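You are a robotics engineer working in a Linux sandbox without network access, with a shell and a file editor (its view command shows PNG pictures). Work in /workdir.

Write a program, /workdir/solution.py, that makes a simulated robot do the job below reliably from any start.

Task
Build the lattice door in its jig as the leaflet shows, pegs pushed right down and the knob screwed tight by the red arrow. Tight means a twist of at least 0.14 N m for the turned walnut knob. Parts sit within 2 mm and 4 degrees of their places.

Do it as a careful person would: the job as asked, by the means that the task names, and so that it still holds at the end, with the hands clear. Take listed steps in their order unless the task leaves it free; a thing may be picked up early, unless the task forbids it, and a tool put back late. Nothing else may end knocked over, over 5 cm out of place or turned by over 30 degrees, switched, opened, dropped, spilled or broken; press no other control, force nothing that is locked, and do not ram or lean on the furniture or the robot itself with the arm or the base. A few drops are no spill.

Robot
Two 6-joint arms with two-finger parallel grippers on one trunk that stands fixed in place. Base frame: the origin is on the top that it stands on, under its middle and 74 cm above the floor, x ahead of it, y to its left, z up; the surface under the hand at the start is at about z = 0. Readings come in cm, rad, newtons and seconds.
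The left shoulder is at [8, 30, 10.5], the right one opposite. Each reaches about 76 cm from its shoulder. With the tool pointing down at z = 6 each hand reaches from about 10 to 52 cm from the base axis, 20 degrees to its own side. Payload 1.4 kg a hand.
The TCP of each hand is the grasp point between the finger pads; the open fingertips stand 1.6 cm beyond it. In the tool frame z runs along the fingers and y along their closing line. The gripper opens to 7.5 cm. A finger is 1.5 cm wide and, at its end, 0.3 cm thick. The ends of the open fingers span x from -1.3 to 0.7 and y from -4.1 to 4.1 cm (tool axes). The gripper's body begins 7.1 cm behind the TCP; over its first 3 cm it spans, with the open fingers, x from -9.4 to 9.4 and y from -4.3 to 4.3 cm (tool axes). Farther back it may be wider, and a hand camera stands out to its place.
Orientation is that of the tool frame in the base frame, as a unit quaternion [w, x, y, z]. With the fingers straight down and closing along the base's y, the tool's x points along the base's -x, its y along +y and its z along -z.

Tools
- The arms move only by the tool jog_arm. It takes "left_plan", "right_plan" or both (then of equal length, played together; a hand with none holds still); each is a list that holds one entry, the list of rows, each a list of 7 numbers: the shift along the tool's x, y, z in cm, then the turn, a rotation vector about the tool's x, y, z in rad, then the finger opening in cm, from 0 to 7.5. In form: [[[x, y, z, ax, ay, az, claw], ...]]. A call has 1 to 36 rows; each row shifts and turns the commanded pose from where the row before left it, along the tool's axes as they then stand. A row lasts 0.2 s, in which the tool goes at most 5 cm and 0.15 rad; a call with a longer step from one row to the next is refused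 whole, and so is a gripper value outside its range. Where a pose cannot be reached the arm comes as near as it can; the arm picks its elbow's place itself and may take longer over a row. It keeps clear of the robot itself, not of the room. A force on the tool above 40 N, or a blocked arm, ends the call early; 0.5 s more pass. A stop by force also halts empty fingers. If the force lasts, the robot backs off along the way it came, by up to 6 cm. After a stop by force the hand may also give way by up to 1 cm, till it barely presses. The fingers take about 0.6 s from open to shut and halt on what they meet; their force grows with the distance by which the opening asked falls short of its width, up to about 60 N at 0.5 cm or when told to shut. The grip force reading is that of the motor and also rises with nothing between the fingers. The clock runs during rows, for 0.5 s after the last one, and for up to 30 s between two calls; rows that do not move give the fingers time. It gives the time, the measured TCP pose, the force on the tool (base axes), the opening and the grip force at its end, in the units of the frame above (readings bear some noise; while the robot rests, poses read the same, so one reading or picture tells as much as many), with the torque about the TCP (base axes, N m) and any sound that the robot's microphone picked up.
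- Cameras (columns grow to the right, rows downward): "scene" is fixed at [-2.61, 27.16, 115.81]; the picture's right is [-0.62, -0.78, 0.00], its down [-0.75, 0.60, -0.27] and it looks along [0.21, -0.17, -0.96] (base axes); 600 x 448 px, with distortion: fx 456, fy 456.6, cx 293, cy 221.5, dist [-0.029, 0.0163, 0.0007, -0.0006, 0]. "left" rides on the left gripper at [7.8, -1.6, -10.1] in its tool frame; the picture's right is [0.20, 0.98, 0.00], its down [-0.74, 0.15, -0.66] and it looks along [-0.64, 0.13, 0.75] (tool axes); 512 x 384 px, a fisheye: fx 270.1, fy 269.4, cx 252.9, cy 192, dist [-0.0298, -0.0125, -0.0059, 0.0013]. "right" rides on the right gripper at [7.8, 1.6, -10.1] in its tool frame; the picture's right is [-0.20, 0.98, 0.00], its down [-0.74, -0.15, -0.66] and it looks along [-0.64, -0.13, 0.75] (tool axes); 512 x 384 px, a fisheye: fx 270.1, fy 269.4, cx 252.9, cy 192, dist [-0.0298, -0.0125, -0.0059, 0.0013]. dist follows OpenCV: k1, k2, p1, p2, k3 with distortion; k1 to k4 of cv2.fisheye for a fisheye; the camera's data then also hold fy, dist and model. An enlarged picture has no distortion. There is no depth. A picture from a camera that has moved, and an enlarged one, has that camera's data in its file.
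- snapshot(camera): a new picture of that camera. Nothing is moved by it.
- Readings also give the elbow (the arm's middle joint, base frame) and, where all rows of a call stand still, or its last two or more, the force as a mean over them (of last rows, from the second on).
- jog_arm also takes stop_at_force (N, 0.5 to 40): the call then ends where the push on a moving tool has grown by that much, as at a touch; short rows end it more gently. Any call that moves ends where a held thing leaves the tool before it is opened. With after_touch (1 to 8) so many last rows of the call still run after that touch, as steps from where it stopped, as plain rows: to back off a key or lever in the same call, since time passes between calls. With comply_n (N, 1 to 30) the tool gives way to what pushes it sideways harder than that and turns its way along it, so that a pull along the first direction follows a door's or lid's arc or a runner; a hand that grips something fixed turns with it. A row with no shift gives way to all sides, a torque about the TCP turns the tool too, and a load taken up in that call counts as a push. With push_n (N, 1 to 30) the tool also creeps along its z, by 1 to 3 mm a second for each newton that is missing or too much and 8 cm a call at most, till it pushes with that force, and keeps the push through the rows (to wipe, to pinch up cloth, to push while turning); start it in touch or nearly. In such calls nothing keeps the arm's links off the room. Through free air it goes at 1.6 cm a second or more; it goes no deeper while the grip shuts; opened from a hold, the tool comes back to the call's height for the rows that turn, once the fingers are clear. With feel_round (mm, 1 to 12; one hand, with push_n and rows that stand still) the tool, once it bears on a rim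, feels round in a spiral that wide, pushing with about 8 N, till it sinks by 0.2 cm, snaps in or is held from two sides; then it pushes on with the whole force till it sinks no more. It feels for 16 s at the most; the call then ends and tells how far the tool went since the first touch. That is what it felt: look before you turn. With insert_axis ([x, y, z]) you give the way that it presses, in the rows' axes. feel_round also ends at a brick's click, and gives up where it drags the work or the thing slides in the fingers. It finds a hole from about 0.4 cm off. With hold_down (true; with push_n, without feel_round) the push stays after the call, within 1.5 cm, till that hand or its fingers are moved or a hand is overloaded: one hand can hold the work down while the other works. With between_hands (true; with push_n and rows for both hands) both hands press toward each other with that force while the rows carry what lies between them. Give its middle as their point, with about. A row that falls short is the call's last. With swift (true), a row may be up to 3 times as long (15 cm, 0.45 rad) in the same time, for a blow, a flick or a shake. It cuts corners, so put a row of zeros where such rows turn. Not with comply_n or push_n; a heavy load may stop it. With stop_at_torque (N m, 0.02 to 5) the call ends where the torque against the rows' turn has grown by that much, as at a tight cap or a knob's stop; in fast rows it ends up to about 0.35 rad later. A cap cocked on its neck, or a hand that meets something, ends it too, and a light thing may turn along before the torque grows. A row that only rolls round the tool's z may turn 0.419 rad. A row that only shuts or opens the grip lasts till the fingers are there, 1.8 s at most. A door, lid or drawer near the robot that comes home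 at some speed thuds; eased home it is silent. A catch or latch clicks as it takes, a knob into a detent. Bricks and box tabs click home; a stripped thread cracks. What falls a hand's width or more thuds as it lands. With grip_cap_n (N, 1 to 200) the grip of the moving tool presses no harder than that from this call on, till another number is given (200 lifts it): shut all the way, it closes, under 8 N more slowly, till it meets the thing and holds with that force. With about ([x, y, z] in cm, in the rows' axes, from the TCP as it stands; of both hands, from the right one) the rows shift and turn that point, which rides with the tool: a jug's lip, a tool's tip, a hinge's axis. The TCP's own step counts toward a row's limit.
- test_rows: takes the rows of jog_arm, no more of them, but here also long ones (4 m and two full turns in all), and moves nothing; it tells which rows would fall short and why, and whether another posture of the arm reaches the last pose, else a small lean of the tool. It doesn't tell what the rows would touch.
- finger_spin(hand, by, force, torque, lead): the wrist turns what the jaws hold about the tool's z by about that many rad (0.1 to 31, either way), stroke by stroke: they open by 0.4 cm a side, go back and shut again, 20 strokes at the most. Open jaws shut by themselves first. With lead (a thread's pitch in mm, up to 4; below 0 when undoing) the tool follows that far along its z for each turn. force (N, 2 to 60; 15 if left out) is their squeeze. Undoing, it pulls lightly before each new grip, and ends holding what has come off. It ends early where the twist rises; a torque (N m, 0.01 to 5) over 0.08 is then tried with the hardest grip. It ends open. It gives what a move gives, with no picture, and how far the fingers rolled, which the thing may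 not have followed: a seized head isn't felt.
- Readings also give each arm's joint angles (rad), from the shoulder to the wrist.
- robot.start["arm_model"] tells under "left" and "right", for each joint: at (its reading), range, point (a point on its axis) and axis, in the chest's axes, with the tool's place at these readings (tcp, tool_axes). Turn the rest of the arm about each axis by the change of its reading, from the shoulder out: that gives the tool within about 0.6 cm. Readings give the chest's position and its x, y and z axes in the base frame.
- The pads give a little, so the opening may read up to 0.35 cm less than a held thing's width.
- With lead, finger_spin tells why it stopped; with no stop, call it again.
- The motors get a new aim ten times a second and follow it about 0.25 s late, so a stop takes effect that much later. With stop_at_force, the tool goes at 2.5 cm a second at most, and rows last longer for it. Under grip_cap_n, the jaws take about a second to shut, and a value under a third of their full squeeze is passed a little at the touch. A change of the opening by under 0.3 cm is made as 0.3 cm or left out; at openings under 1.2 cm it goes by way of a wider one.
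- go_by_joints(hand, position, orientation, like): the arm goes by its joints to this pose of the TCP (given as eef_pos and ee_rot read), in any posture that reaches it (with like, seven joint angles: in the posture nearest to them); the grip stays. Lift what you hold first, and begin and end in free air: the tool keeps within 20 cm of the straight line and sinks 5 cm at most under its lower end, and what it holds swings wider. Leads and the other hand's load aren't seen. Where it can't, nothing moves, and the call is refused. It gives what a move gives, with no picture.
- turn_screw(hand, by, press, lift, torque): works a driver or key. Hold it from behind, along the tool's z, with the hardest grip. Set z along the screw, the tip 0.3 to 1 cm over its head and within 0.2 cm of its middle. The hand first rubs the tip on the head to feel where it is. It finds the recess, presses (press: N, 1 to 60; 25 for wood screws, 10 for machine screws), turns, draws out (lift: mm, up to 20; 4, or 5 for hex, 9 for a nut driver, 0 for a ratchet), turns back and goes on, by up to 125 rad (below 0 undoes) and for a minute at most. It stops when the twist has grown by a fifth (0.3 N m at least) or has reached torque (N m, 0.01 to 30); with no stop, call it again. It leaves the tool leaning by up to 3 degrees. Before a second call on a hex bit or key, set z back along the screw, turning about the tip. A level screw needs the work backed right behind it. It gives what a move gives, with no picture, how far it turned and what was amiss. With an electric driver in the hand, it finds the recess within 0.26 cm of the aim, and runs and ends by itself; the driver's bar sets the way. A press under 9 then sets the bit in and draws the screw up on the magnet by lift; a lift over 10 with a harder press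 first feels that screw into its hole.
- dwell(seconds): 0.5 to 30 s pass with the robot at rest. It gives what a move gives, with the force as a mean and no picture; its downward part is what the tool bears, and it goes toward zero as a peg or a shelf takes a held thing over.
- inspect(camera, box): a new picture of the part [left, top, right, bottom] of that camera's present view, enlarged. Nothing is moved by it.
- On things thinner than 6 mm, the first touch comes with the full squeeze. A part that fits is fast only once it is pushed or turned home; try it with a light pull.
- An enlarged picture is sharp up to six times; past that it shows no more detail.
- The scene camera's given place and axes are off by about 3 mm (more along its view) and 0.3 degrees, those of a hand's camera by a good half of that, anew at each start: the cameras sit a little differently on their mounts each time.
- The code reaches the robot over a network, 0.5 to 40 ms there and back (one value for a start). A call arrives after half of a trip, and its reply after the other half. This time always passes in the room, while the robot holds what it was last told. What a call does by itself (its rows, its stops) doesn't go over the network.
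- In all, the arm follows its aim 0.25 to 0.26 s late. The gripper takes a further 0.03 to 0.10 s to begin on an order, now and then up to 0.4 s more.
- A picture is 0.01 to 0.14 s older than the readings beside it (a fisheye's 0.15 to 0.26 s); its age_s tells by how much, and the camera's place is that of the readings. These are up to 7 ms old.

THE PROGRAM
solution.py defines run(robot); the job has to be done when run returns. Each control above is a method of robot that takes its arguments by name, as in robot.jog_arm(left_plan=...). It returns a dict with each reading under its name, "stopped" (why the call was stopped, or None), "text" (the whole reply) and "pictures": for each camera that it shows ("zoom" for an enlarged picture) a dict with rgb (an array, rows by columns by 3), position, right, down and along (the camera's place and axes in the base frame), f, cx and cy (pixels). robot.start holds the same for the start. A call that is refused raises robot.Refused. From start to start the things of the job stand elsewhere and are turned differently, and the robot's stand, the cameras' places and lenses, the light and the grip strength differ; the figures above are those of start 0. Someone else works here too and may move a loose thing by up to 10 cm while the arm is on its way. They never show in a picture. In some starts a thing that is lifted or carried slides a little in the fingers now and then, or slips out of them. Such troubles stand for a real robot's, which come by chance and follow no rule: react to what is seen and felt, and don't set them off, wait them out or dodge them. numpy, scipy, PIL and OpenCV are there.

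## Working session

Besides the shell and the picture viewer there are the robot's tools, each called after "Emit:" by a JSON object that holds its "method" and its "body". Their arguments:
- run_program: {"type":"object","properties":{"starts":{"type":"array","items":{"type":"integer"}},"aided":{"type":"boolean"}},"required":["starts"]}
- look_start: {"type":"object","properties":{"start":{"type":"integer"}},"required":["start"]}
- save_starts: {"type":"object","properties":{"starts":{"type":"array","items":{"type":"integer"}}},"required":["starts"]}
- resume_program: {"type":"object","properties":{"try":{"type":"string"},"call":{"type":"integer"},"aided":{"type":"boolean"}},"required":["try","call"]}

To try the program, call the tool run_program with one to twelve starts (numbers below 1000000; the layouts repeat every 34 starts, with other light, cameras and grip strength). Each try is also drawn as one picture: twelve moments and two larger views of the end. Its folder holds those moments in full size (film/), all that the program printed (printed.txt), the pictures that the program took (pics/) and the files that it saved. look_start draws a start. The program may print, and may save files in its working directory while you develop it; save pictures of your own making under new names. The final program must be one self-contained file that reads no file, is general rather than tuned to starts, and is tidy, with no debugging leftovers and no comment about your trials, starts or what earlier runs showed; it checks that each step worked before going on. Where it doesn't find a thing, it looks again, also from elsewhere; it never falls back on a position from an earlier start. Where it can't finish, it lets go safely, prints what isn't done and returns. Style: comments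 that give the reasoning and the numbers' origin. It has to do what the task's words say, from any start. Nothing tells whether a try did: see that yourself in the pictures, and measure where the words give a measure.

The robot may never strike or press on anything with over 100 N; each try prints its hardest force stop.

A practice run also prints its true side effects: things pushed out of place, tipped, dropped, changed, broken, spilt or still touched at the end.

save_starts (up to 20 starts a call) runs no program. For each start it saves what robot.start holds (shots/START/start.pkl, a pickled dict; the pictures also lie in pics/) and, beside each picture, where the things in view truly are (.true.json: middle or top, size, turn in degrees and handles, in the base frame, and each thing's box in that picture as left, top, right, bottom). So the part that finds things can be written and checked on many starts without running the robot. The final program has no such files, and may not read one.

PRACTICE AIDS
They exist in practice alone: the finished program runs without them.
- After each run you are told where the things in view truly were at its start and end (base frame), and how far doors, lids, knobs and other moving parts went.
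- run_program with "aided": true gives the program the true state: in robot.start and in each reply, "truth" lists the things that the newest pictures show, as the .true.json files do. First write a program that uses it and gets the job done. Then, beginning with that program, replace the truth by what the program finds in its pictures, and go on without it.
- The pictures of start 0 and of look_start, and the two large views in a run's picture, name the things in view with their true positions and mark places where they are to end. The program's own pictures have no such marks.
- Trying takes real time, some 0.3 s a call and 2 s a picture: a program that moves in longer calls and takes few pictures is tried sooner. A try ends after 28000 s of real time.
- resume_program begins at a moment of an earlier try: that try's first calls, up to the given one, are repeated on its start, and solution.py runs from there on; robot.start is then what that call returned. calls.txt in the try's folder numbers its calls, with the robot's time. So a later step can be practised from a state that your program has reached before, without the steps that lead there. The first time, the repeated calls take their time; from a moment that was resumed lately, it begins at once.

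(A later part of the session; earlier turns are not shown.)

```bash
cd /workdir; cat parts/40_bench.py parts/60_handling.py
```

```text
# --------------------------------------------------------------------------------------------- the bench

# The bench's top about the jig, which is screwed to its middle. Walls stand behind its far and left edges.
BENCH_X, BENCH_Y = (-37, 39), (-59, 59)


class Thing:
    """A part that has been seen, and the evidence with which it was made out."""

    def __init__(self, kind, where, evidence=0.0):
        self.kind, self.pose, self.evidence = kind, where, evidence

    @property
    def place(self):
        return self.pose[:3, 3]

    def boxes(self):
        stud = [(self.pose @ pose(STUD), (0.3, 0.3, 0.4))] if self.kind is STUDDED else []
        return [(self.pose, self.kind.half)] + stud


def block_boxes(shape, where):
    return [(where @ pose((b.corners.max(axis=0) + b.corners.min(axis=0)) / 2), np.ptp(b.corners, axis=0) / 2)
            for b in shape.blocks]


def distance_between(spheres, others):
    return (cdist(spheres[:, :3], others[:, :3]) - spheres[:, 3:] - others[:, 3]).min()


class Room:
    """Boxes, each a (pose, half sizes), and spheres that an arm has to keep off."""

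    def __init__(self, boxes, spheres=np.zeros((0, 4))):
        self.back = np.array([inv(where)[:3] for where, _ in boxes], np.float32)
        self.halves, self.spheres = np.array([half for _, half in boxes], np.float32)[..., None], spheres

    def clearance(self, spheres):
        local = np.abs(self.back[..., :3] @ spheres[:, :3].T.astype(np.float32) + self.back[..., 3:]) - self.halves
        distance = np.sqrt(np.sum(np.maximum(local, 0) ** 2, axis=1)) + np.minimum(local.max(axis=1), 0)
        least = (distance - spheres[:, 3]).min()
        if len(self.spheres):
            least = min(least, distance_between(self.spheres, spheres))
        return float(least)

    def heights(self, points):
        """The height of the boxes' tops over these points, each box taken as if it were level."""
        heights = np.zeros(len(points))
        for back, half in zip(self.back, self.halves[..., 0]):
            middle, up = -back[:, :3].T @ back[:, 3], np.abs(back[:, 2])
            near = np.flatnonzero(np.abs(points[:, :2] - middle[:2]).max(axis=1) < np.linalg.norm(half))
            local = (points[near, :2] - middle[:2]) @ back[:, :2].T
            near = near[np.all((np.abs(local) <= half) | (up > 0.7), axis=1)]
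            heights[near] = np.maximum(heights[near], middle[2] + up @ half)
        return heights


def framing(arm, tool, points):
    """What it costs to have these points low in the picture, where the fingers are, or beyond its rim."""
    local = apply(inv(tool @ arm.mount), points)
    flat = local[:, :2] / local[:, 2:]
    return 0.6 * flat[:, 1].mean() + 3 * np.maximum(np.abs(flat - (0, -0.8)) - (0.85, 0.6), 0).max()


class Bench:
    """What is known to stand where, and the ways of the arms among it."""

    def __init__(self, robot):
        self.robot, self.arms = robot, [Arm(robot, "right"), Arm(robot, "left")]
        self.jig = self.tray = self.leaflet = None
        self.loose, self.placed = [], {}
        self.hints, self.surveys = [], 0  # places that need another look, and how often all was looked over
        self.misses = []  # the place and the tool's pose wherever taking or putting down has failed
        self.setbacks = 0  # troubles since the last part went in
        self.rng = np.random.default_rng(0)

    def other(self, arm):
        return self.arms[arm is self.arms[0]]

    def fixtures(self, combs=True):
        """The boxes of all that a loose part may rest on."""
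        boxes = [(pose(-5 * Z), (300, 300, 5))]
        if self.jig is not None:
            boxes += block_boxes(JIG, self.jig)
        if self.tray is not None:
            boxes += block_boxes(TRAY, self.tray)[:None if combs else 2]
        return boxes + [b for thing in self.placed.values() for b in thing.boxes()]

    def bodies(self, margin):
        """What is fixed or built in, as it blocks a view."""
        shapes = [(JIG, self.jig)] + [(thing.kind.shape, thing.pose) for thing in self.placed.values()]
        return [(shape, where, margin) for shape, where in shapes + [(TRAY, self.tray)] if where is not None]

    def parts(self):
        """All the parts, as they block a view."""
        return [(thing.kind.shape, thing.pose, 0.1) for thing in (*self.loose, *self.placed.values())]

    def failures(self, place, within):
        """The poses in which a hand has failed near a place."""
        return [tool for at, tool in self.misses if np.linalg.norm(at - place) < within]

    def room(self, arm, without=None, parked=False):
        """All that this arm has to keep off, but for one thing; the other arm as it stands, or once parked."""
        boxes = self.fixtures() + [b for thing in self.loose if thing is not without for b in thing.boxes()]
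        feet = [a.foot * [1, 1, 0] for a in self.arms]
        for foot in feet:
            boxes += [(pose(foot), (4.4, 4.4, 16)), (pose(foot), (4, 10.5, 0.7))]
        pole = pose(np.mean(feet, axis=0) - [8, 1, 0])  # it stands between the arms on a round foot and slants back
        boxes += [(pole, (5.3, 5.3, 5)), (shifted(pole, -1.5 * X), (5, 4.5, 60))]
        if self.jig is None:
            boxes += [(pose(100 * X), (50, 300, 35)), (pose(89 * Y), (300, 50, 300))]  # keep near the middle
        else:
            boxes += [(self.jig @ pose((BENCH_X[1] + 52) * X), (50, 300, 300)),
                      (self.jig @ pose((BENCH_Y[1] + 51.5) * Y), (300, 50, 300))]
            # Till the leaflet is found, it may be anywhere behind the jig.
            boxes.append(self.leaflet or (self.jig @ pose((37, 5, 0)), (20, 40, 35)))
        other = self.other(arm)
        return Room(boxes, other.spheres(self.home(other) if parked else other.q) + [0, 0, 0, 0.5])

    def route(self, arm, end, room):
        """Postures from here to the end between which the way is free: straight, lifted or drawn in, or else
        along two trees of random postures that are grown from both ends till they meet."""
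        start = inverse(arm.base, arm.aim)
        needed = min(1.2, *(room.clearance(arm.spheres(q)) - 0.3 for q in (start, end)))

        def free(a, b):
            count = math.ceil(np.abs(b - a) @ [45, 45, 35, 20, 20, 12] / 2.5) + 1
            return all(room.clearance(arm.spheres(q)) > needed for q in np.linspace(a, b, count))

        def candidates():
            yield from [[]] + [[lifted((start + end) / 2, by)] for by in (0.1, 0.25)]
            yield from ([lifted(start, by), lifted(end, by)] for by in (0.12, 0.3))
            yield from ([folded(start)], [folded(end)], [folded(start), folded(end)])
            yield [lifted(start, 0.2), folded(start), folded(end), lifted(end, 0.2)]
            trees = [[start]], [[end]]
            for _ in range(250):
                via = self.rng.dirichlet((1, 1, 1)) @ [start, end, folded(start)]
                via += self.rng.normal(0, [0.4, 0.25, 0.25, 0.2, 0.2, 0.5])
                ways = [min(tree, key=lambda way: np.abs(way[-1] - via).sum()) for tree in trees]
                joined = [slack(via) > 0.1 and free(via, way[-1]) for way in ways]
                if all(joined):
                    log("  RRT", arm.name, _, len(ways[0]), len(ways[1]))  #DBG
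                    yield ways[0][1:] + [via] + ways[1][:0:-1]
                else:
                    for tree, way in itertools.compress(zip(trees, ways), joined):
                        tree.append(way + [via])

        ways = ([start, *way, end] for way in candidates())
        for postures in itertools.islice((way for way in ways if all(map(free, way, way[1:]))), 16):
            objection = arm.objection(postures, arm.opening)
            if not objection:
                return postures
            log("  OBJECTION", len(postures), objection[:150])  #DBG
            if "no clear posture" in objection:
                arm.refusals += [end] * ("body" in objection)
                break
        raise Trouble(f"there is no free way for the {arm.name} arm")

    def travel(self, arm, goal, opening=None):
        """Take the tool through free air to a true pose, with the other arm out of the way."""
        self.park(self.other(arm))
        arm.swing(self.route(arm, inverse(arm.base, arm.aim_for(goal)), self.room(arm)), opening)

    def home(self, arm):
        """Folded, and turned outward if the jig lies on this arm's side, where there is room for that."""
        outward = self.jig is not None and arm.side * self.jig[1, 3] > 0
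        return FOLDED + outward * arm.side * 0.8 * np.eye(6)[0]

    def park(self, arm):
        if np.abs(arm.q - self.home(arm)).max() > 0.1:
            arm.swing(self.route(arm, self.home(arm), self.room(arm)))

    def vantages(self, arm, points, distance, side=Z):
        """Poses of the tool, with their postures, in which the camera has some points about that far off.
        Views from near the given side that have all points clear of the hand and the arm come first."""
        found, points = [], np.reshape(points, (-1, 3))
        for yaw, lean, cant, row in itertools.product(np.arange(12) * math.pi / 6, np.arange(-0.4, 0.81, 0.2),
                                                      (-0.5, -0.25, 0, 0.25, 0.5), (-0.65, -0.35)):
            sight = arm.mount[:3, :3] @ unit(np.array([0, row, 1]))
            axes = rot(yaw * Z) @ DOWN @ rot(-lean * Y) @ rot(cant * X)
            tool = pose(points.mean(axis=0) - axes @ (arm.mount[:3, 3] + distance * sight), axes)
            q = arm.reach(tool, 0.1) if tool[2, 3] > 7 else None
            if q is not None:
                cost = 2 * math.acos(min(1.0, -side @ axes @ sight)) + 0.12 * np.abs(q - arm.q).sum() + framing(arm, tool, points)
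                if np.linalg.norm(points - arm.foot, axis=1).min() < 25:
                    cost += 4 * shaded(apply(tool, arm.mount[:3, 3]), points, arm.trunk(q)).mean()
                found.append((cost, tool, q))
        return [entry[1:] for entry in sorted(found, key=lambda entry: entry[0])]

    def go_to_one(self, arm, choices, shun=None):
        """Go to the first of these vantages that is free: with the other arm parked, or else clear of the spheres
        through which it is going to move."""
        if shun is None:
            self.park(self.other(arm))
        room = self.room(arm)
        for tool, q in choices:
            spheres = arm.spheres(q)
            if room.clearance(spheres) > 2 and (shun is None or distance_between(spheres, shun) > 3.5):
                try:
                    postures = self.route(arm, inverse(arm.base, arm.aim_for(tool)), room)
                except Trouble:
                    continue
                arm.swing(postures)
                return True
        return False

    def view(self, arm, points=None):
        """A picture in which the arms count as blocking."""
        view, other = arm.look(points), self.other(arm)
        balls = other.spheres(other.q, loaded=False)
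        view.balls = np.vstack([balls[balls[:, 3] > 1.5] + [0, 0, 0, 0.5], other.trunk(other.q), arm.trunk(arm.q)])
        view.blockers += other.bodies()
        keep_view(arm, view)  #DBG
        return view


# ------------------------------------------------------------------------------- taking and putting down

HOVER = 4.0  # height over a grip from which a hand takes its last look and comes down
SPARES = (2.0, 1.0, 0.55)  # by how much the fingers open wider than a part: amply, or else more narrowly
STEEP = -0.58  # the tool's z has to point down this much, or the palm meets the bench


def stance(arm, room, kind, where, grip, spare):
    """The tool's pose in which this arm has that grip on a part at this pose, with room to open; or None."""
    tools, options = where @ kind.twins @ grip.tool, []
    for tool in tools[tools[:, 2, 2] < STEEP]:
        q = arm.reach(tool, 0.12)
        above = None if q is None else arm.reach(raised(tool, HOVER), 0.1)
        if above is not None:
            options.append((0.2 * abs(q[5]) - min(slack(q), 0.5), tool, q, above))
    for _, tool, q, above in sorted(options, key=lambda option: option[0]):
        openings = (min(grip.width + share * spare, 7.8) for share in (1.3, 0.6, 0))
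        if all(room.clearance(arm.spheres(q, opening, False)) > -0.05 for opening in openings):
            if arm.allowed(q) and arm.allowed(above):
                return tool
    return None


def close_ups(bench, arm, kind, where):
    """A view of the part as far as it lies ahead of the fingers, and for a long part a nearer one too."""
    points = carried(inv(arm.tool) @ where, kind.spheres)[:, :3]
    views = []
    for far in (30, 5)[:1 + (kind.half[0] > 5)]:
        ahead = points[(points[:, 0] > min(-2.5, points[:, 0].max() - 3)) & (points[:, 0] < max(far, points[:, 0].min() + 4))]
        views.append(bench.view(arm, np.vstack([apply(arm.tool, ahead + 2 * way) for way in (X, Y, -X, -Y)])))
    return views


def ends_show(kind, fit):
    """A part that has been shifted along its length fits its long edges just as well, and maybe a notch too. So
    the outline across the end that is best in view has to show, and the other if it is over 25 px long."""
    lengths, agreed = np.zeros((2, 2))
    for trace in fit.traces:
        rows = kind.shape.rows[trace.row]
        across = trace.length * trace.outline * (np.abs(unit(rows[:, 3:6])[:, 0]) < 0.8)
        ends = across * (np.outer((-1, 1), rows[:, 0]) > kind.half[0] - 0.25)
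        lengths, agreed = lengths + ends.sum(axis=1), agreed + ends @ trace.agreed
    fit.ends = np.round(agreed / (lengths + 1e-9), 2), lengths.astype(int)  #DBG
    return np.all(agreed >= 0.12 * lengths * (lengths >= min(lengths.max(), 25)))


def slid(views, kind, where, others):
    """Few edges tell where a part lies along its length, so a fit may miss that; try it at one place after another."""
    starts = [where @ pose(along * X) for along in np.arange(-1.5, 1.6, 0.25)]
    fits = [match(views, [(kind.shape, start)], start, [0.1, 0.02, 0.02, 0.005, 0.002, 0.002], others) for start in starts]
    found = [(fit.score, fit.motion @ start) for fit, start in zip(fits, starts) if fit.sound and ends_show(kind, fit)]
    log("  slid", [(round(s, 2), round((inv(where) @ w)[0, 3], 2)) for s, w in found])  #DBG
    return max(found, key=lambda entry: entry[0], default=(0, None))[1]


def sight(bench, arm, thing, doubt):
    """Fit a loose part anew; someone may have moved it. If it has not gone far, it still rests on the same ground,
    so it tells the hand's height too."""
    kind, others = thing.kind, bench.bodies(-0.25) + [(t.kind.shape, t.pose, -0.05) for t in bench.loose]
    views = close_ups(bench, arm, kind, thing.pose) + [bench.view(arm) for _ in range(int(kind.half[0] > 5))]
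    before = arm.tool  #DBG
    fit = arm.locate(views, [(kind.shape, thing.pose)], others, looseness(arm, thing, doubt))
    dump("sight", views[0], fit)  #DBG
    if fit: log("  sight %.2f %d" % (fit.score, fit.support), deg(untwist(inv(thing.pose) @ fit.motion @ thing.pose)), "arm", (arm.tool - before)[:3, 3], "ends", kind.round or (ends_show(kind, fit), *fit.ends))  #DBG
    moved = fit and fit.motion @ thing.pose
    doubted = len(bench.failures(thing.place, 0.7)) > 2  # and found here each time
    if fit and kind.round:  # its turn about its own axis does not show
        moved[:3, :3] = swung(thing.pose[:3, 2], moved[:3, 2]) @ thing.pose[:3, :3]
    elif fit and not (ends_show(kind, fit) or doubted):
        moved = slid(views, kind, moved, others)
    limits = [1 if kind.round else 1.5, 1, 1] + [math.pi if doubted else 0.4] * 3
    if moved is None or np.any(np.abs(untwist(inv(thing.pose) @ moved)) > limits):
        raise Trouble(f"the {kind.name} is not where it was")
    thing.pose = moved


def squared(kind, hold):
    """A hold as the shut pads leave it: the part midway between them, and square to them."""
    axes = hold[:3, :3]
    if kind.round:
        now, then = axes[:, 2], unit(axes[:, 2] * [1, 0, 1])
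    else:
        now = axes[:, np.abs(axes[1]).argmax()]
        then = np.sign(now[1]) * Y
    square = pose(1.1 * Z, swung(now, then)) @ pose(-1.1 * Z) @ hold
    return shifted(square, -square[1, 3] * Y)


def measure_hold(bench, arm, views=None, doubt=1.0):
    """Fit the held part. It may have slid or tipped between the pads, but hardly in any other way."""
    kind, tool = arm.load, arm.tool
    views = views or close_ups(bench, arm, kind, tool @ arm.hold)
    fit = match(views, [(kind.shape, tool @ arm.hold)], tool @ pose(1.1 * Z),
                np.multiply([0.12, 0.04, 0.1, 0.012, 0.03, 0.012], doubt), bench.bodies(-0.03))
    for view in views: dump("hold", view, fit)  #DBG
    hold = inv(tool) @ fit.motion @ tool @ arm.hold
    log("  hold %.2f %d" % (fit.score, fit.support), deg(untwist(pose(-1.1 * Z) @ hold @ inv(arm.hold) @ pose(1.1 * Z))), "sd", fit.covariance is not None and deg(np.sqrt(np.diag(fit.covariance))))  #DBG
    if not fit.sound:
        return False
    arm.hold = hold
    return True


def close_on(bench, arm, thing, grip, grasp, press=0.0):
    """From the hover, come down on a part till the tool has the pose grasp in the part's frame, and shut. With
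    press, the hand is aimed that much lower, so that fingertips that should skim the ground surely do."""
    sight(bench, arm, thing, 0.4)
    arm.steer(raised(thing.pose @ grasp, 1.7))
    sight(bench, arm, thing, 0.1)
    for height in (0.6, 0):
        arm.steer(raised(thing.pose @ grasp, height))
    if gap(arm.tool, thing.pose @ grasp)[0] > 0.5:
        log("  miss", (arm.tool - thing.pose @ grasp)[:3, 3], arm.lag)  #DBG
        raise Trouble(f"the fingers met something beside the {thing.kind.name}")
    arm.settle(thing.pose @ grasp, 0.08, 3)
    log("  grasp miss", deg(untwist(inv(thing.pose @ grasp) @ arm.tool)), "sag", (arm.aim - arm.read)[:3, 3], press)  #DBG
    if press:
        arm.glide([shifted(thing.pose @ grasp, -press * Z)])
    arm.play(opening=0, rest=2, grip_cap_n=200)
    width = (grip.after or grip).width
    log("  width", arm.width, width, arm.reply[arm.name + "_finger_force"])  #DBG
    # The pads give, so the opening reads a little under the part's width.
    if not max(0.15, width - 0.4) < arm.width < width + 0.1:
        arm.play(opening=grip.width + SPARES[1], rest=2)
        raise Trouble(f"the fingers did not get the {thing.kind.name} squarely")
    arm.load, arm.hold = thing.kind, squared(thing.kind, inv(arm.tool) @ thing.pose)


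def take(bench, arm, thing, grip, spare):
    """Pick a loose part up, and learn how it sits in the fingers. If that fails, its place needs a look."""
    kind = thing.kind
    tool = stance(arm, bench.room(arm, thing, parked=True), kind, thing.pose, grip, spare)
    tips, underside = ((spheres @ [0, 0, 1, -1]).min() for spheres in (
        carried(tool, hand_spheres(grip.width + spare)), carried(thing.pose, kind.spheres)))
    bench.misses.append((thing.place, tool))
    bench.travel(arm, raised(tool, HOVER), grip.width + spare)
    bench.loose.remove(thing)
    bench.hints.append(thing.place)
    close_on(bench, arm, thing, grip, inv(thing.pose) @ tool, 0.3 * (tips < underside + 0.15 and kind is not KNOB))
    arm.rise(HOVER + 0.5)
    if not (measure_hold(bench, arm, doubt=1 + 2 * bool(grip.after)) or measure_hold(bench, arm, doubt=3) or kind is PEG):
        raise Trouble(f"the {kind.name} is not to be seen in the fingers")
    bench.hints.pop()
    bench.misses = [miss for miss in bench.misses if np.linalg.norm(miss[0] - bench.misses[-1][0]) > 2]


def let_go(arm, spare):
    """Open the fingers and draw them out."""
    arm.load = arm.hold = None
    arm.play(opening=arm.width + spare + 0.1, rest=2)
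    arm.rise(HOVER + 0.5)


def carry_over(bench, arm, grip, where, height=HOVER):
    """Carry the held part to above this pose, which it then has in place of any twin."""
    kind = arm.load
    tool = stance(arm, bench.room(arm, parked=True), kind, where, grip, SPARES[2])
    if tool is None:
        raise Trouble(f"there is no room to put the {kind.name} down")
    arm.hold = min(arm.hold @ kind.twins, key=lambda hold: gap(tool @ hold, where)[1])
    bench.travel(arm, shifted(where, height * Z) @ inv(arm.hold))


def set_down(bench, arm, grip, where):
    """Put the held part on the mat. The arm is soft, so aiming 0.2 cm too low just makes sure of the touch."""
    carry_over(bench, arm, grip, where)
    measure_hold(bench, arm, doubt=1.5)
    for height in (1.5, 0.4, -0.2):
        arm.steer(shifted(where, height * Z) @ inv(arm.hold))
    log("  set down", deg(untwist(inv(where) @ arm.tool @ arm.hold)))  #DBG
    if (arm.tool @ arm.hold - where)[2, 3] > 0.9:
        bench.misses.append((where[:3, 3], arm.tool))
        bench.hints.append(where[:3, 3])
        raise Trouble(f"something lies under the {arm.load.name}")
    bench.loose.append(Thing(arm.load, shifted(where, (arm.tool @ arm.hold - where)[:3, 3] * [1, 1, 0])))
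    let_go(arm, SPARES[0])


def hand_over(bench, giver, held, where, grip):
    """Let the other hand take the held part over in the air, with that grip."""
    kind, taker = giver.load, bench.other(giver)
    carry_over(bench, giver, held, where, 0)
    measure_hold(bench, giver, doubt=1.5)
    thing, room = Thing(kind, giver.tool @ giver.hold), bench.room(taker)
    room.spheres = giver.spheres(giver.q, loaded=False) + [0, 0, 0, 0.2]
    tool = stance(taker, room, kind, thing.pose, grip, SPARES[0])
    if tool is None:
        raise Trouble(f"the {kind.name} has slid too far to be handed over")
    taker.swing(bench.route(taker, inverse(taker.base, taker.aim_for(raised(tool, HOVER))), bench.room(taker)), grip.width + SPARES[0])
    close_on(bench, taker, thing, grip, inv(thing.pose) @ tool)
    let_go(giver, SPARES[0])
    bench.park(giver)
    if not measure_hold(bench, taker, doubt=2):
        raise Trouble(f"the {kind.name} is not to be seen in the fingers")
```

```bash
cd /workdir; cat parts/70_plan.py parts/90_job.py
```

```text
# ------------------------------------------------------------------------------------------------ planning

# One carry: an arm takes the part with a grip, opening by a spare, and leaves it at a target (None: its slot).
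# With a relay, which is a pose in the air and a grip, the other hand takes the part over on the way.
Carry = collections.namedtuple("Carry", "cost arm grip spare target relay", defaults=(None, None, None))


def slot_pose(bench, slot):
    """Where a part has to go so as to meet the earlier parts as they lie: a least-squares shift and turn."""
    rows, values = list(np.diag([0.05, 0.05, 0.5])), [0, 0, 0]
    for guide, x, y, axes in slot.guides:
        point = np.array([x, y, BOARD + 1.2])
        moved = apply(inv(bench.jig) @ bench.placed[guide].pose @ inv(guide.pose), point) - point
        lever = np.cross(Z, point - slot.pose[:3, 3])
        for k in map("xy".index, axes):
            rows.append([k == 0, k == 1, lever[k]])
            values.append(moved[k])
    x, y, turn = np.linalg.lstsq(np.array(rows, float), values, rcond=None)[0]
    return bench.jig @ pose(slot.pose[:3, 3] + (x, y, 0), rot(turn * Z) @ slot.pose[:3, :3])


def crowding(room, tool, opening, margin):
    """What it costs that a hand lacks this margin beside its fingers, and a little below them."""
    return 10 * max(-room.clearance(carried(tool, hand_spheres(opening)) + [0, 0, 0.25, margin]) - 0.03, 0)


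def ways_to_take(bench, thing):
    """All the grips that either arm can have on a loose part, the best first. After setbacks, chance has a
    say, and poses like those that have failed cost more, so that the same mistake is not made again and again."""
    found, failed = [], bench.failures(thing.place, 2)
    for grips in (thing.kind.grips, thing.kind.last_resorts):
        for arm in bench.arms if len(failed) > 1 or all(carry.cost > 3.5 for carry in found) else ():
            room = bench.room(arm, thing, parked=True)
            for grip in grips:
                tools = ((spare, stance(arm, room, thing.kind, thing.pose, grip, spare)) for spare in SPARES)
                spare, tool = next((pair for pair in tools if pair[1] is not None), (0, None))
                if spare:
                    cost = grip.cost + SPARES.index(spare) ** 2 + bench.rng.uniform(0, 0.6) * min(bench.setbacks, 4)
                    cost += crowding(room, tool, grip.width + spare, 0.25)  # the hand comes down up to 0.2 cm off
                    cost += sum(1 + 1.5 * math.exp(-np.sum(np.divide(gap(tool, old), (2, 0.3)) ** 2)) for old in failed)
                    sight_line = np.outer(np.arange(1, 6), unit(apply(raised(tool, 2), arm.mount[:3, 3]) - thing.place))
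                    cost += 2 * (room.clearance(np.column_stack([thing.place + sight_line, np.zeros(5)])) < 0)
                    found.append(Carry(cost, arm, grip, spare))
    return sorted(found, key=lambda carry: carry.cost)


def ways_to_fit(bench, slot, without):
    """All the grips with which either arm can put a part in its slot, the best first, once a loose part is gone.
    They come from above, and to be spun, the knob has to stand right on the tool's axis."""
    found, where = [], slot_pose(bench, slot)
    grips = [grip for grip in slot.kind.grips if grip.tool[2, 2] < (-0.999 if slot.kind is KNOB else -0.8)]
    for arm in bench.arms:
        room = bench.room(arm, without, parked=True)
        across = 0.06 * max(0, 3 - arm.side * where[1, 3])  # on the other hand's side, that hand cannot look on
        for grip in grips:
            tool = stance(arm, room, slot.kind, where, grip, SPARES[1])
            if tool is not None:
                found.append(Carry(grip.cost + across + crowding(room, tool, grip.width, 0.45), arm, grip))
    return sorted(found, key=lambda carry: carry.cost)


def free_places(bench, thing, rest, arms, margin):
    """Poses in this rest on the bare mat, with a margin free all round; those handiest for the arms first."""
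    kind, room = thing.kind, bench.room(arms[0], thing, parked=True)
    room.halves[0] = 0  # the mat itself is no obstacle, but any place where a hand has failed is
    room.spheres = np.vstack([room.spheres] + [(*place, 1) for place, _ in bench.misses])
    spots = bench_map(bench, min(margin + 0.5, 3)).points * [1, 1, 0]
    away = np.max([np.abs(np.linalg.norm(spots - arm.foot * [1, 1, 0], axis=1) - 33) for arm in arms], axis=0)
    for spot in spots[np.argsort(away + 0.02 * np.linalg.norm(spots - thing.place, axis=1))[:np.sum(away < 20)]]:
        for yaw in np.arange(1 if kind.round and abs(rest[2, 2]) > 0.9 else 16) * math.pi / 8:
            where = pose(spot, rot(yaw * Z)) @ rest
            spheres = carried(where, kind.spheres) + [0, 0, 0, margin]
            on_bench = np.all(np.abs(apply(inv(bench.jig), spheres[:, :3])[:, :2]) < np.array([27, BENCH_Y[1] - 6]))
            if on_bench and room.clearance(spheres) > 0:
                yield where


def suits(kind, rest, grip):
    """Whether the hand comes from above and clears the mat when it has this grip on a part in this rest."""
    tools = rest @ kind.twins @ (grip.after or grip).tool
    tool = tools[tools[:, 2, 2].argmin()]
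    return tool[2, 2] < STEEP and (carried(tool, hand_spheres(grip.width)) @ [0, 0, 1, -1]).min() > -0.05


def by_way_of_mat(bench, thing, rest, firsts, seconds, effort):
    """The best carry with one of the first grips to a free place, from which one of the second grips can take
    the part on. With more effort, more grips and tighter places are tried."""
    kind, rooms = thing.kind, {arm: bench.room(arm, thing, parked=True) for arm in bench.arms}
    options, margin = [], 1.3 if effort > 1 else 5 if kind.round else 2.5  # round parts may roll or fall over
    for arms in itertools.product(bench.arms, repeat=2):
        lists = [list(itertools.islice((c for c in carries if c.arm is arm and suits(kind, rest, c.grip)), 4 * effort))
                 for arm, carries in zip(arms, (firsts, seconds))]
        places = free_places(bench, thing, rest, arms, margin) if all(lists) else ()
        for where in itertools.islice(places, 150 * effort):
            ends = (next((c for c in carries if stance(c.arm, rooms[c.arm], kind, where, c.grip.after or c.grip, SPARES[0])
                          is not None), None) for carries in lists)
            ends = list(itertools.takewhile(bool, ends))
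            if len(ends) == 2:
                options.append(ends[0]._replace(cost=1.5 + 0.3 * ends[0].cost + ends[1].cost, target=where))
                break
    return min(options, key=lambda carry: carry.cost, default=None)


def meeting(bench, thing, carry):
    """A relay in which the other hand gets a long part a quarter turn nearer to its top. The part is rolled
    by 45 degrees, so that each hand comes from its own side."""
    kind, giver, taker, held = thing.kind, carry.arm, bench.other(carry.arm), carry.grip.after or carry.grip
    rooms, options = [bench.room(arm, thing, parked=True) for arm in (giver, taker)], []
    grips = [grip for grip in kind.grips if abs(grip.tool[0, 2]) < 0.01
             and kind.turns_left(pose(axes=DOWN) @ inv(grip.tool)) == kind.turns_left(thing.pose) - 1]
    for x, yaw, roll in itertools.product((30, 36), np.arange(12) * math.pi / 6, (-math.pi / 4, math.pi / 4)):
        where = pose((x, 0, 13), rot(yaw * Z) @ rot(roll * X)) @ kind.rest_of(thing.pose)
        first = stance(giver, rooms[0], kind, where, held, SPARES[0])
        if first is not None and giver.side * first[1, 2] < -0.4:
            rooms[1].spheres = giver.spheres(giver.reach(first), held.width, False) + [0, 0, 0, 0.6]
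            for grip in grips:
                second = stance(taker, rooms[1], kind, where, grip, SPARES[0])
                if second is not None:
                    ease = min(slack(arm.reach(tool @ pose(-back * Z), -1)) for back in (0, HOVER + 1)
                               for arm, tool in ((giver, first), (taker, second)))
                    options += [(grip.cost - 3 * ease, where, grip)] * bool(ease > 0.1)
                    break
    return min(options, key=lambda option: option[0], default=())[1:]


def any_way(bench, kind):
    return [Carry(grip.cost, arm, grip) for grip in kind.grips for arm in bench.arms]


def detour(bench, thing, takes, fits, effort):
    """A carry that leaves a part handier for its slot, and a quarter turn nearer to upright if it is not."""
    kind, turns, anyhow = thing.kind, thing.kind.turns_left(thing.pose), any_way(bench, thing.kind)
    onward, stubborn = fits if turns < 2 else anyhow, turns and len(bench.failures(thing.place, 2)) > 2
    for rest in (rest for rest in kind.rests if kind.turns_left(rest) == max(turns - 1, 0)):
        if kind.round or not turns:
            carry = None if stubborn else by_way_of_mat(bench, thing, rest, takes, onward, effort)
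            if carry or not turns:
                return carry
            anyhow = [carry for carry in anyhow if suits(kind, rest, carry.grip)]
            break
        for carry in () if stubborn else takes[:12 * effort]:
            relay = meeting(bench, thing, carry)
            last = relay and by_way_of_mat(bench, thing, rest, [Carry(0, bench.other(carry.arm), relay[1])], onward, effort)
            if last:
                return carry._replace(cost=carry.cost + last.cost, target=last.target, relay=relay)
    # It cannot be turned from where it lies, so it is first brought to a better place.
    return by_way_of_mat(bench, thing, kind.rest_of(thing.pose), takes, anyhow, effort) if effort > 1 else None


def plan(bench, things, slot, effort):
    """The best next carry that brings one of these parts on its way to a slot, and that part; or nothing."""
    takes, fits = {thing: ways_to_take(bench, thing) for thing in things}, ways_to_fit(bench, slot, things[0] if len(things) == 1 else None)
    extra = {(carry.arm, id(carry.grip)): carry.cost - carry.grip.cost for carry in fits}
    options = [(carry._replace(cost=carry.cost + extra[carry.arm, id(carry.grip)]), thing)
               for thing in things for carry in takes[thing] if (carry.arm, id(carry.grip)) in extra]
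    for thing in sorted(filter(takes.get, things), key=lambda thing: takes[thing][0].cost + 3 * slot.kind.turns_left(thing.pose)):
        if fits and all(carry.target is None and carry.cost > fits[0].cost + 1.5 for carry, _ in options):
            carry = detour(bench, thing, takes[thing], fits, effort)
            options += [(carry, thing)] if carry else []
    return min(options, key=lambda option: option[0].cost, default=())


# ------------------------------------------------------------------------------------------------- the job

def on_jig(bench, thing):
    places = apply(inv(bench.jig) @ thing.pose, thing.kind.spheres[:, :3])
    return np.any(np.all(np.abs(places[:, :2]) < (STOP_X, STOP_Y), axis=1))


def choose(bench, slots):
    """The best carry toward one of these slots, with its part and its slot. What lies on the jig is in the way,
    so it goes first."""
    kind, first = slots[0].kind, bench.setbacks // 3 % len(slots)
    strays = [thing for thing in bench.loose if on_jig(bench, thing)]
    for thing in (thing for thing in strays if thing.kind is not kind):
        carry = by_way_of_mat(bench, thing, thing.kind.rest_of(thing.pose), ways_to_take(bench, thing), any_way(bench, thing.kind), 4)
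        if carry:
            return carry, thing, None
    things = [thing for thing in bench.loose if thing.kind is kind]
    for some in [[thing] for thing in things if thing in strays and len(things) > 1] + [things]:
        for effort, slot in itertools.product((1, 4), slots[first:] + slots[:first]):
            best = plan(bench, some, slot, effort)
            if best:
                return *best, slot
    bench.loose = [thing for thing in bench.loose if thing.kind.material != kind.material]
    for arm in bench.arms:
        arm.refusals.clear()
    survey(bench)
    raise Trouble(f"no {kind.name} was to be had")


def advance(bench, slots):
    """Bring a part one carry nearer to one of these slots, or screw the knob home if it stands on its stud."""
    for thing in bench.loose:
        if thing.kind is slots[0].kind is KNOB and gap(thing.pose, slot_pose(bench, slots[0]))[0] < 1.1 and thing.pose[2, 2] > 0.95:
            return screw_home(bench, slots[0], thing)
    (_, arm, grip, spare, target, relay), thing, slot = choose(bench, slots)
    log("CARRY", thing.kind.name, arm.name, "cost %.1f" % _, face(thing), thing.place, None if target is None else target[:3, 3], "RELAY" * bool(relay), "spare", spare, "resort" * all(grip is not g for g in thing.kind.grips), "cant" * bool(grip.after))  #DBG
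    take(bench, arm, thing, grip, spare)
    grip = grip.after or grip
    if relay:
        hand_over(bench, arm, grip, *relay)
        arm, grip = bench.other(arm), relay[1]
    if target is None:
        insert(bench, arm, slot, grip)
    else:
        set_down(bench, arm, grip, target)


def places_aside(bench, arm):
    """Grips and poses with which the held part can go down on the mat, as near to upright as its hold allows."""
    thing, room = Thing(arm.load, arm.tool @ arm.hold), bench.room(arm, parked=True)
    for rest in sorted(thing.kind.rests, key=thing.kind.turns_left):
        grip = Grip(0, inv(rest) @ pose(0.4 * Z) @ rest @ inv(arm.hold), arm.width)  # the tips may stick out below it
        for where in itertools.islice(free_places(bench, thing, rest, [arm], 2), 400 * suits(thing.kind, rest, grip)):
            if stance(arm, room, thing.kind, where, grip, SPARES[0]) is not None:
                yield grip, where


def put_aside(bench, arm, tries):
    """Put the held part down, to be looked at and taken anew: on the mat, or if that fails, right where it is."""
    choices = list(itertools.islice(places_aside(bench, arm), 1 + 5 * tries)) if tries < 3 else []
    if choices:
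        set_down(bench, arm, *choices[-1])
        bench.hints.append(bench.loose.pop().place)
    else:
        spheres = carried(arm.tool @ arm.hold, arm.load.spheres)
        drop = (spheres[:, 2] - spheres[:, 3] - bench.room(arm).heights(spheres[:, :3])).min()
        bench.hints.append(arm.tool[:3, 3])
        arm.move(shifted(arm.tool, -max(drop, 0) * Z), 0.5)
        let_go(arm, SPARES[1])


def clear_hands(bench, tries):
    """After trouble: draw both hands out, the empty one first, and put down what is held."""
    for arm in sorted(bench.arms, key=lambda arm: bool(arm.load)):
        arm.took(arm.robot.dwell(seconds=0.5))
        if arm.load and arm.width < 0.15:
            bench.hints.append(arm.tool[:3, 3])
            arm.load = arm.hold = None
        if not arm.load and arm.opening == 0:
            arm.play(opening=arm.width + SPARES[1], rest=2)
        if arm.tool[2, 3] < 8 or gap(arm.tool, bench.other(arm).tool)[0] < 6 and not arm.load:
            arm.rise(HOVER + 1)
    for arm in bench.arms:
        if arm.load:
            put_aside(bench, arm, tries)


def persist(bench, action, *arguments, tries=4):
    """Do something, and after any trouble, clear the hands and do it anew."""
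    failures = 0  # to clear the hands
    for attempt in range(tries):
        try:
            if attempt:
                failures += 1
                clear_hands(bench, failures - 1)
                failures = 0
            return action(bench, *arguments)
        except (Trouble, bench.robot.Refused) as trouble:
            log("TROUBLE", trouble)  #DBG
            bench.setbacks += 1
            if attempt == tries - 1:
                raise


def open_slots(bench):
    """What is left of the leaflet's first step that is not done."""
    return next(filter(None, ([slot for slot in step if slot not in bench.placed] for step in STEPS)), [])


def fit_one(bench):
    """Fill one more slot. A part may need a few carries, to be turned over or brought nearer."""
    for _ in range(10):
        VIEWS.clear()  #DBG
        while bench.hints:
            look_round(bench, bench.hints.pop())
        slots = open_slots(bench)
        if slots:
            advance(bench, slots)
        if not slots or slots != open_slots(bench):
            return
    raise Trouble(f"the {slots[0].kind.name} does not get to its place")


def build(bench):
    """Work through the leaflet: 17 parts, and a few more rounds for any that come out again."""
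    for _ in range(24):
        if not open_slots(bench):
            return
        if open_slots(bench) in STEPS: checkpoint(bench, open_slots(bench)[0].kind.name)  #DBG
        bench.setbacks = 0
        persist(bench, fit_one, tries=20)
    raise Trouble("parts come out again and again")


def withdraw(bench):
    clear_hands(bench, 0)
    for arm in bench.arms:
        bench.park(arm)


def run(robot):
    robot = Counted(robot)  #DBG
    bench = Bench(robot)
    try:
        first = persist(bench, find_jig, tries=2)
        for arm in (first, bench.other(first)):
            persist(bench, set_up, arm)
        while bench.surveys < 3 and any(lacking(bench).values()):
            persist(bench, survey)
        save("scan.pkl", views=[pack(v) for v in VIEWS], scan=bench.scan, jig=bench.jig, tray=bench.tray, leaflet=bench.leaflet)  #DBG
        build(bench)
        print("The door is built.")
    except (Trouble, robot.Refused) as trouble:
        left = collections.Counter(slot.kind.name for step in STEPS for slot in step if slot not in bench.placed)
        print(f"Stopped, as {trouble}. Not fitted:", ", ".join(f"{count} x {name}" for name, count in left.items()))
    try:
        persist(bench, withdraw, tries=6)
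    except (Trouble, robot.Refused) as trouble:
        print(f"The arms are not parked, as {trouble}.")
```

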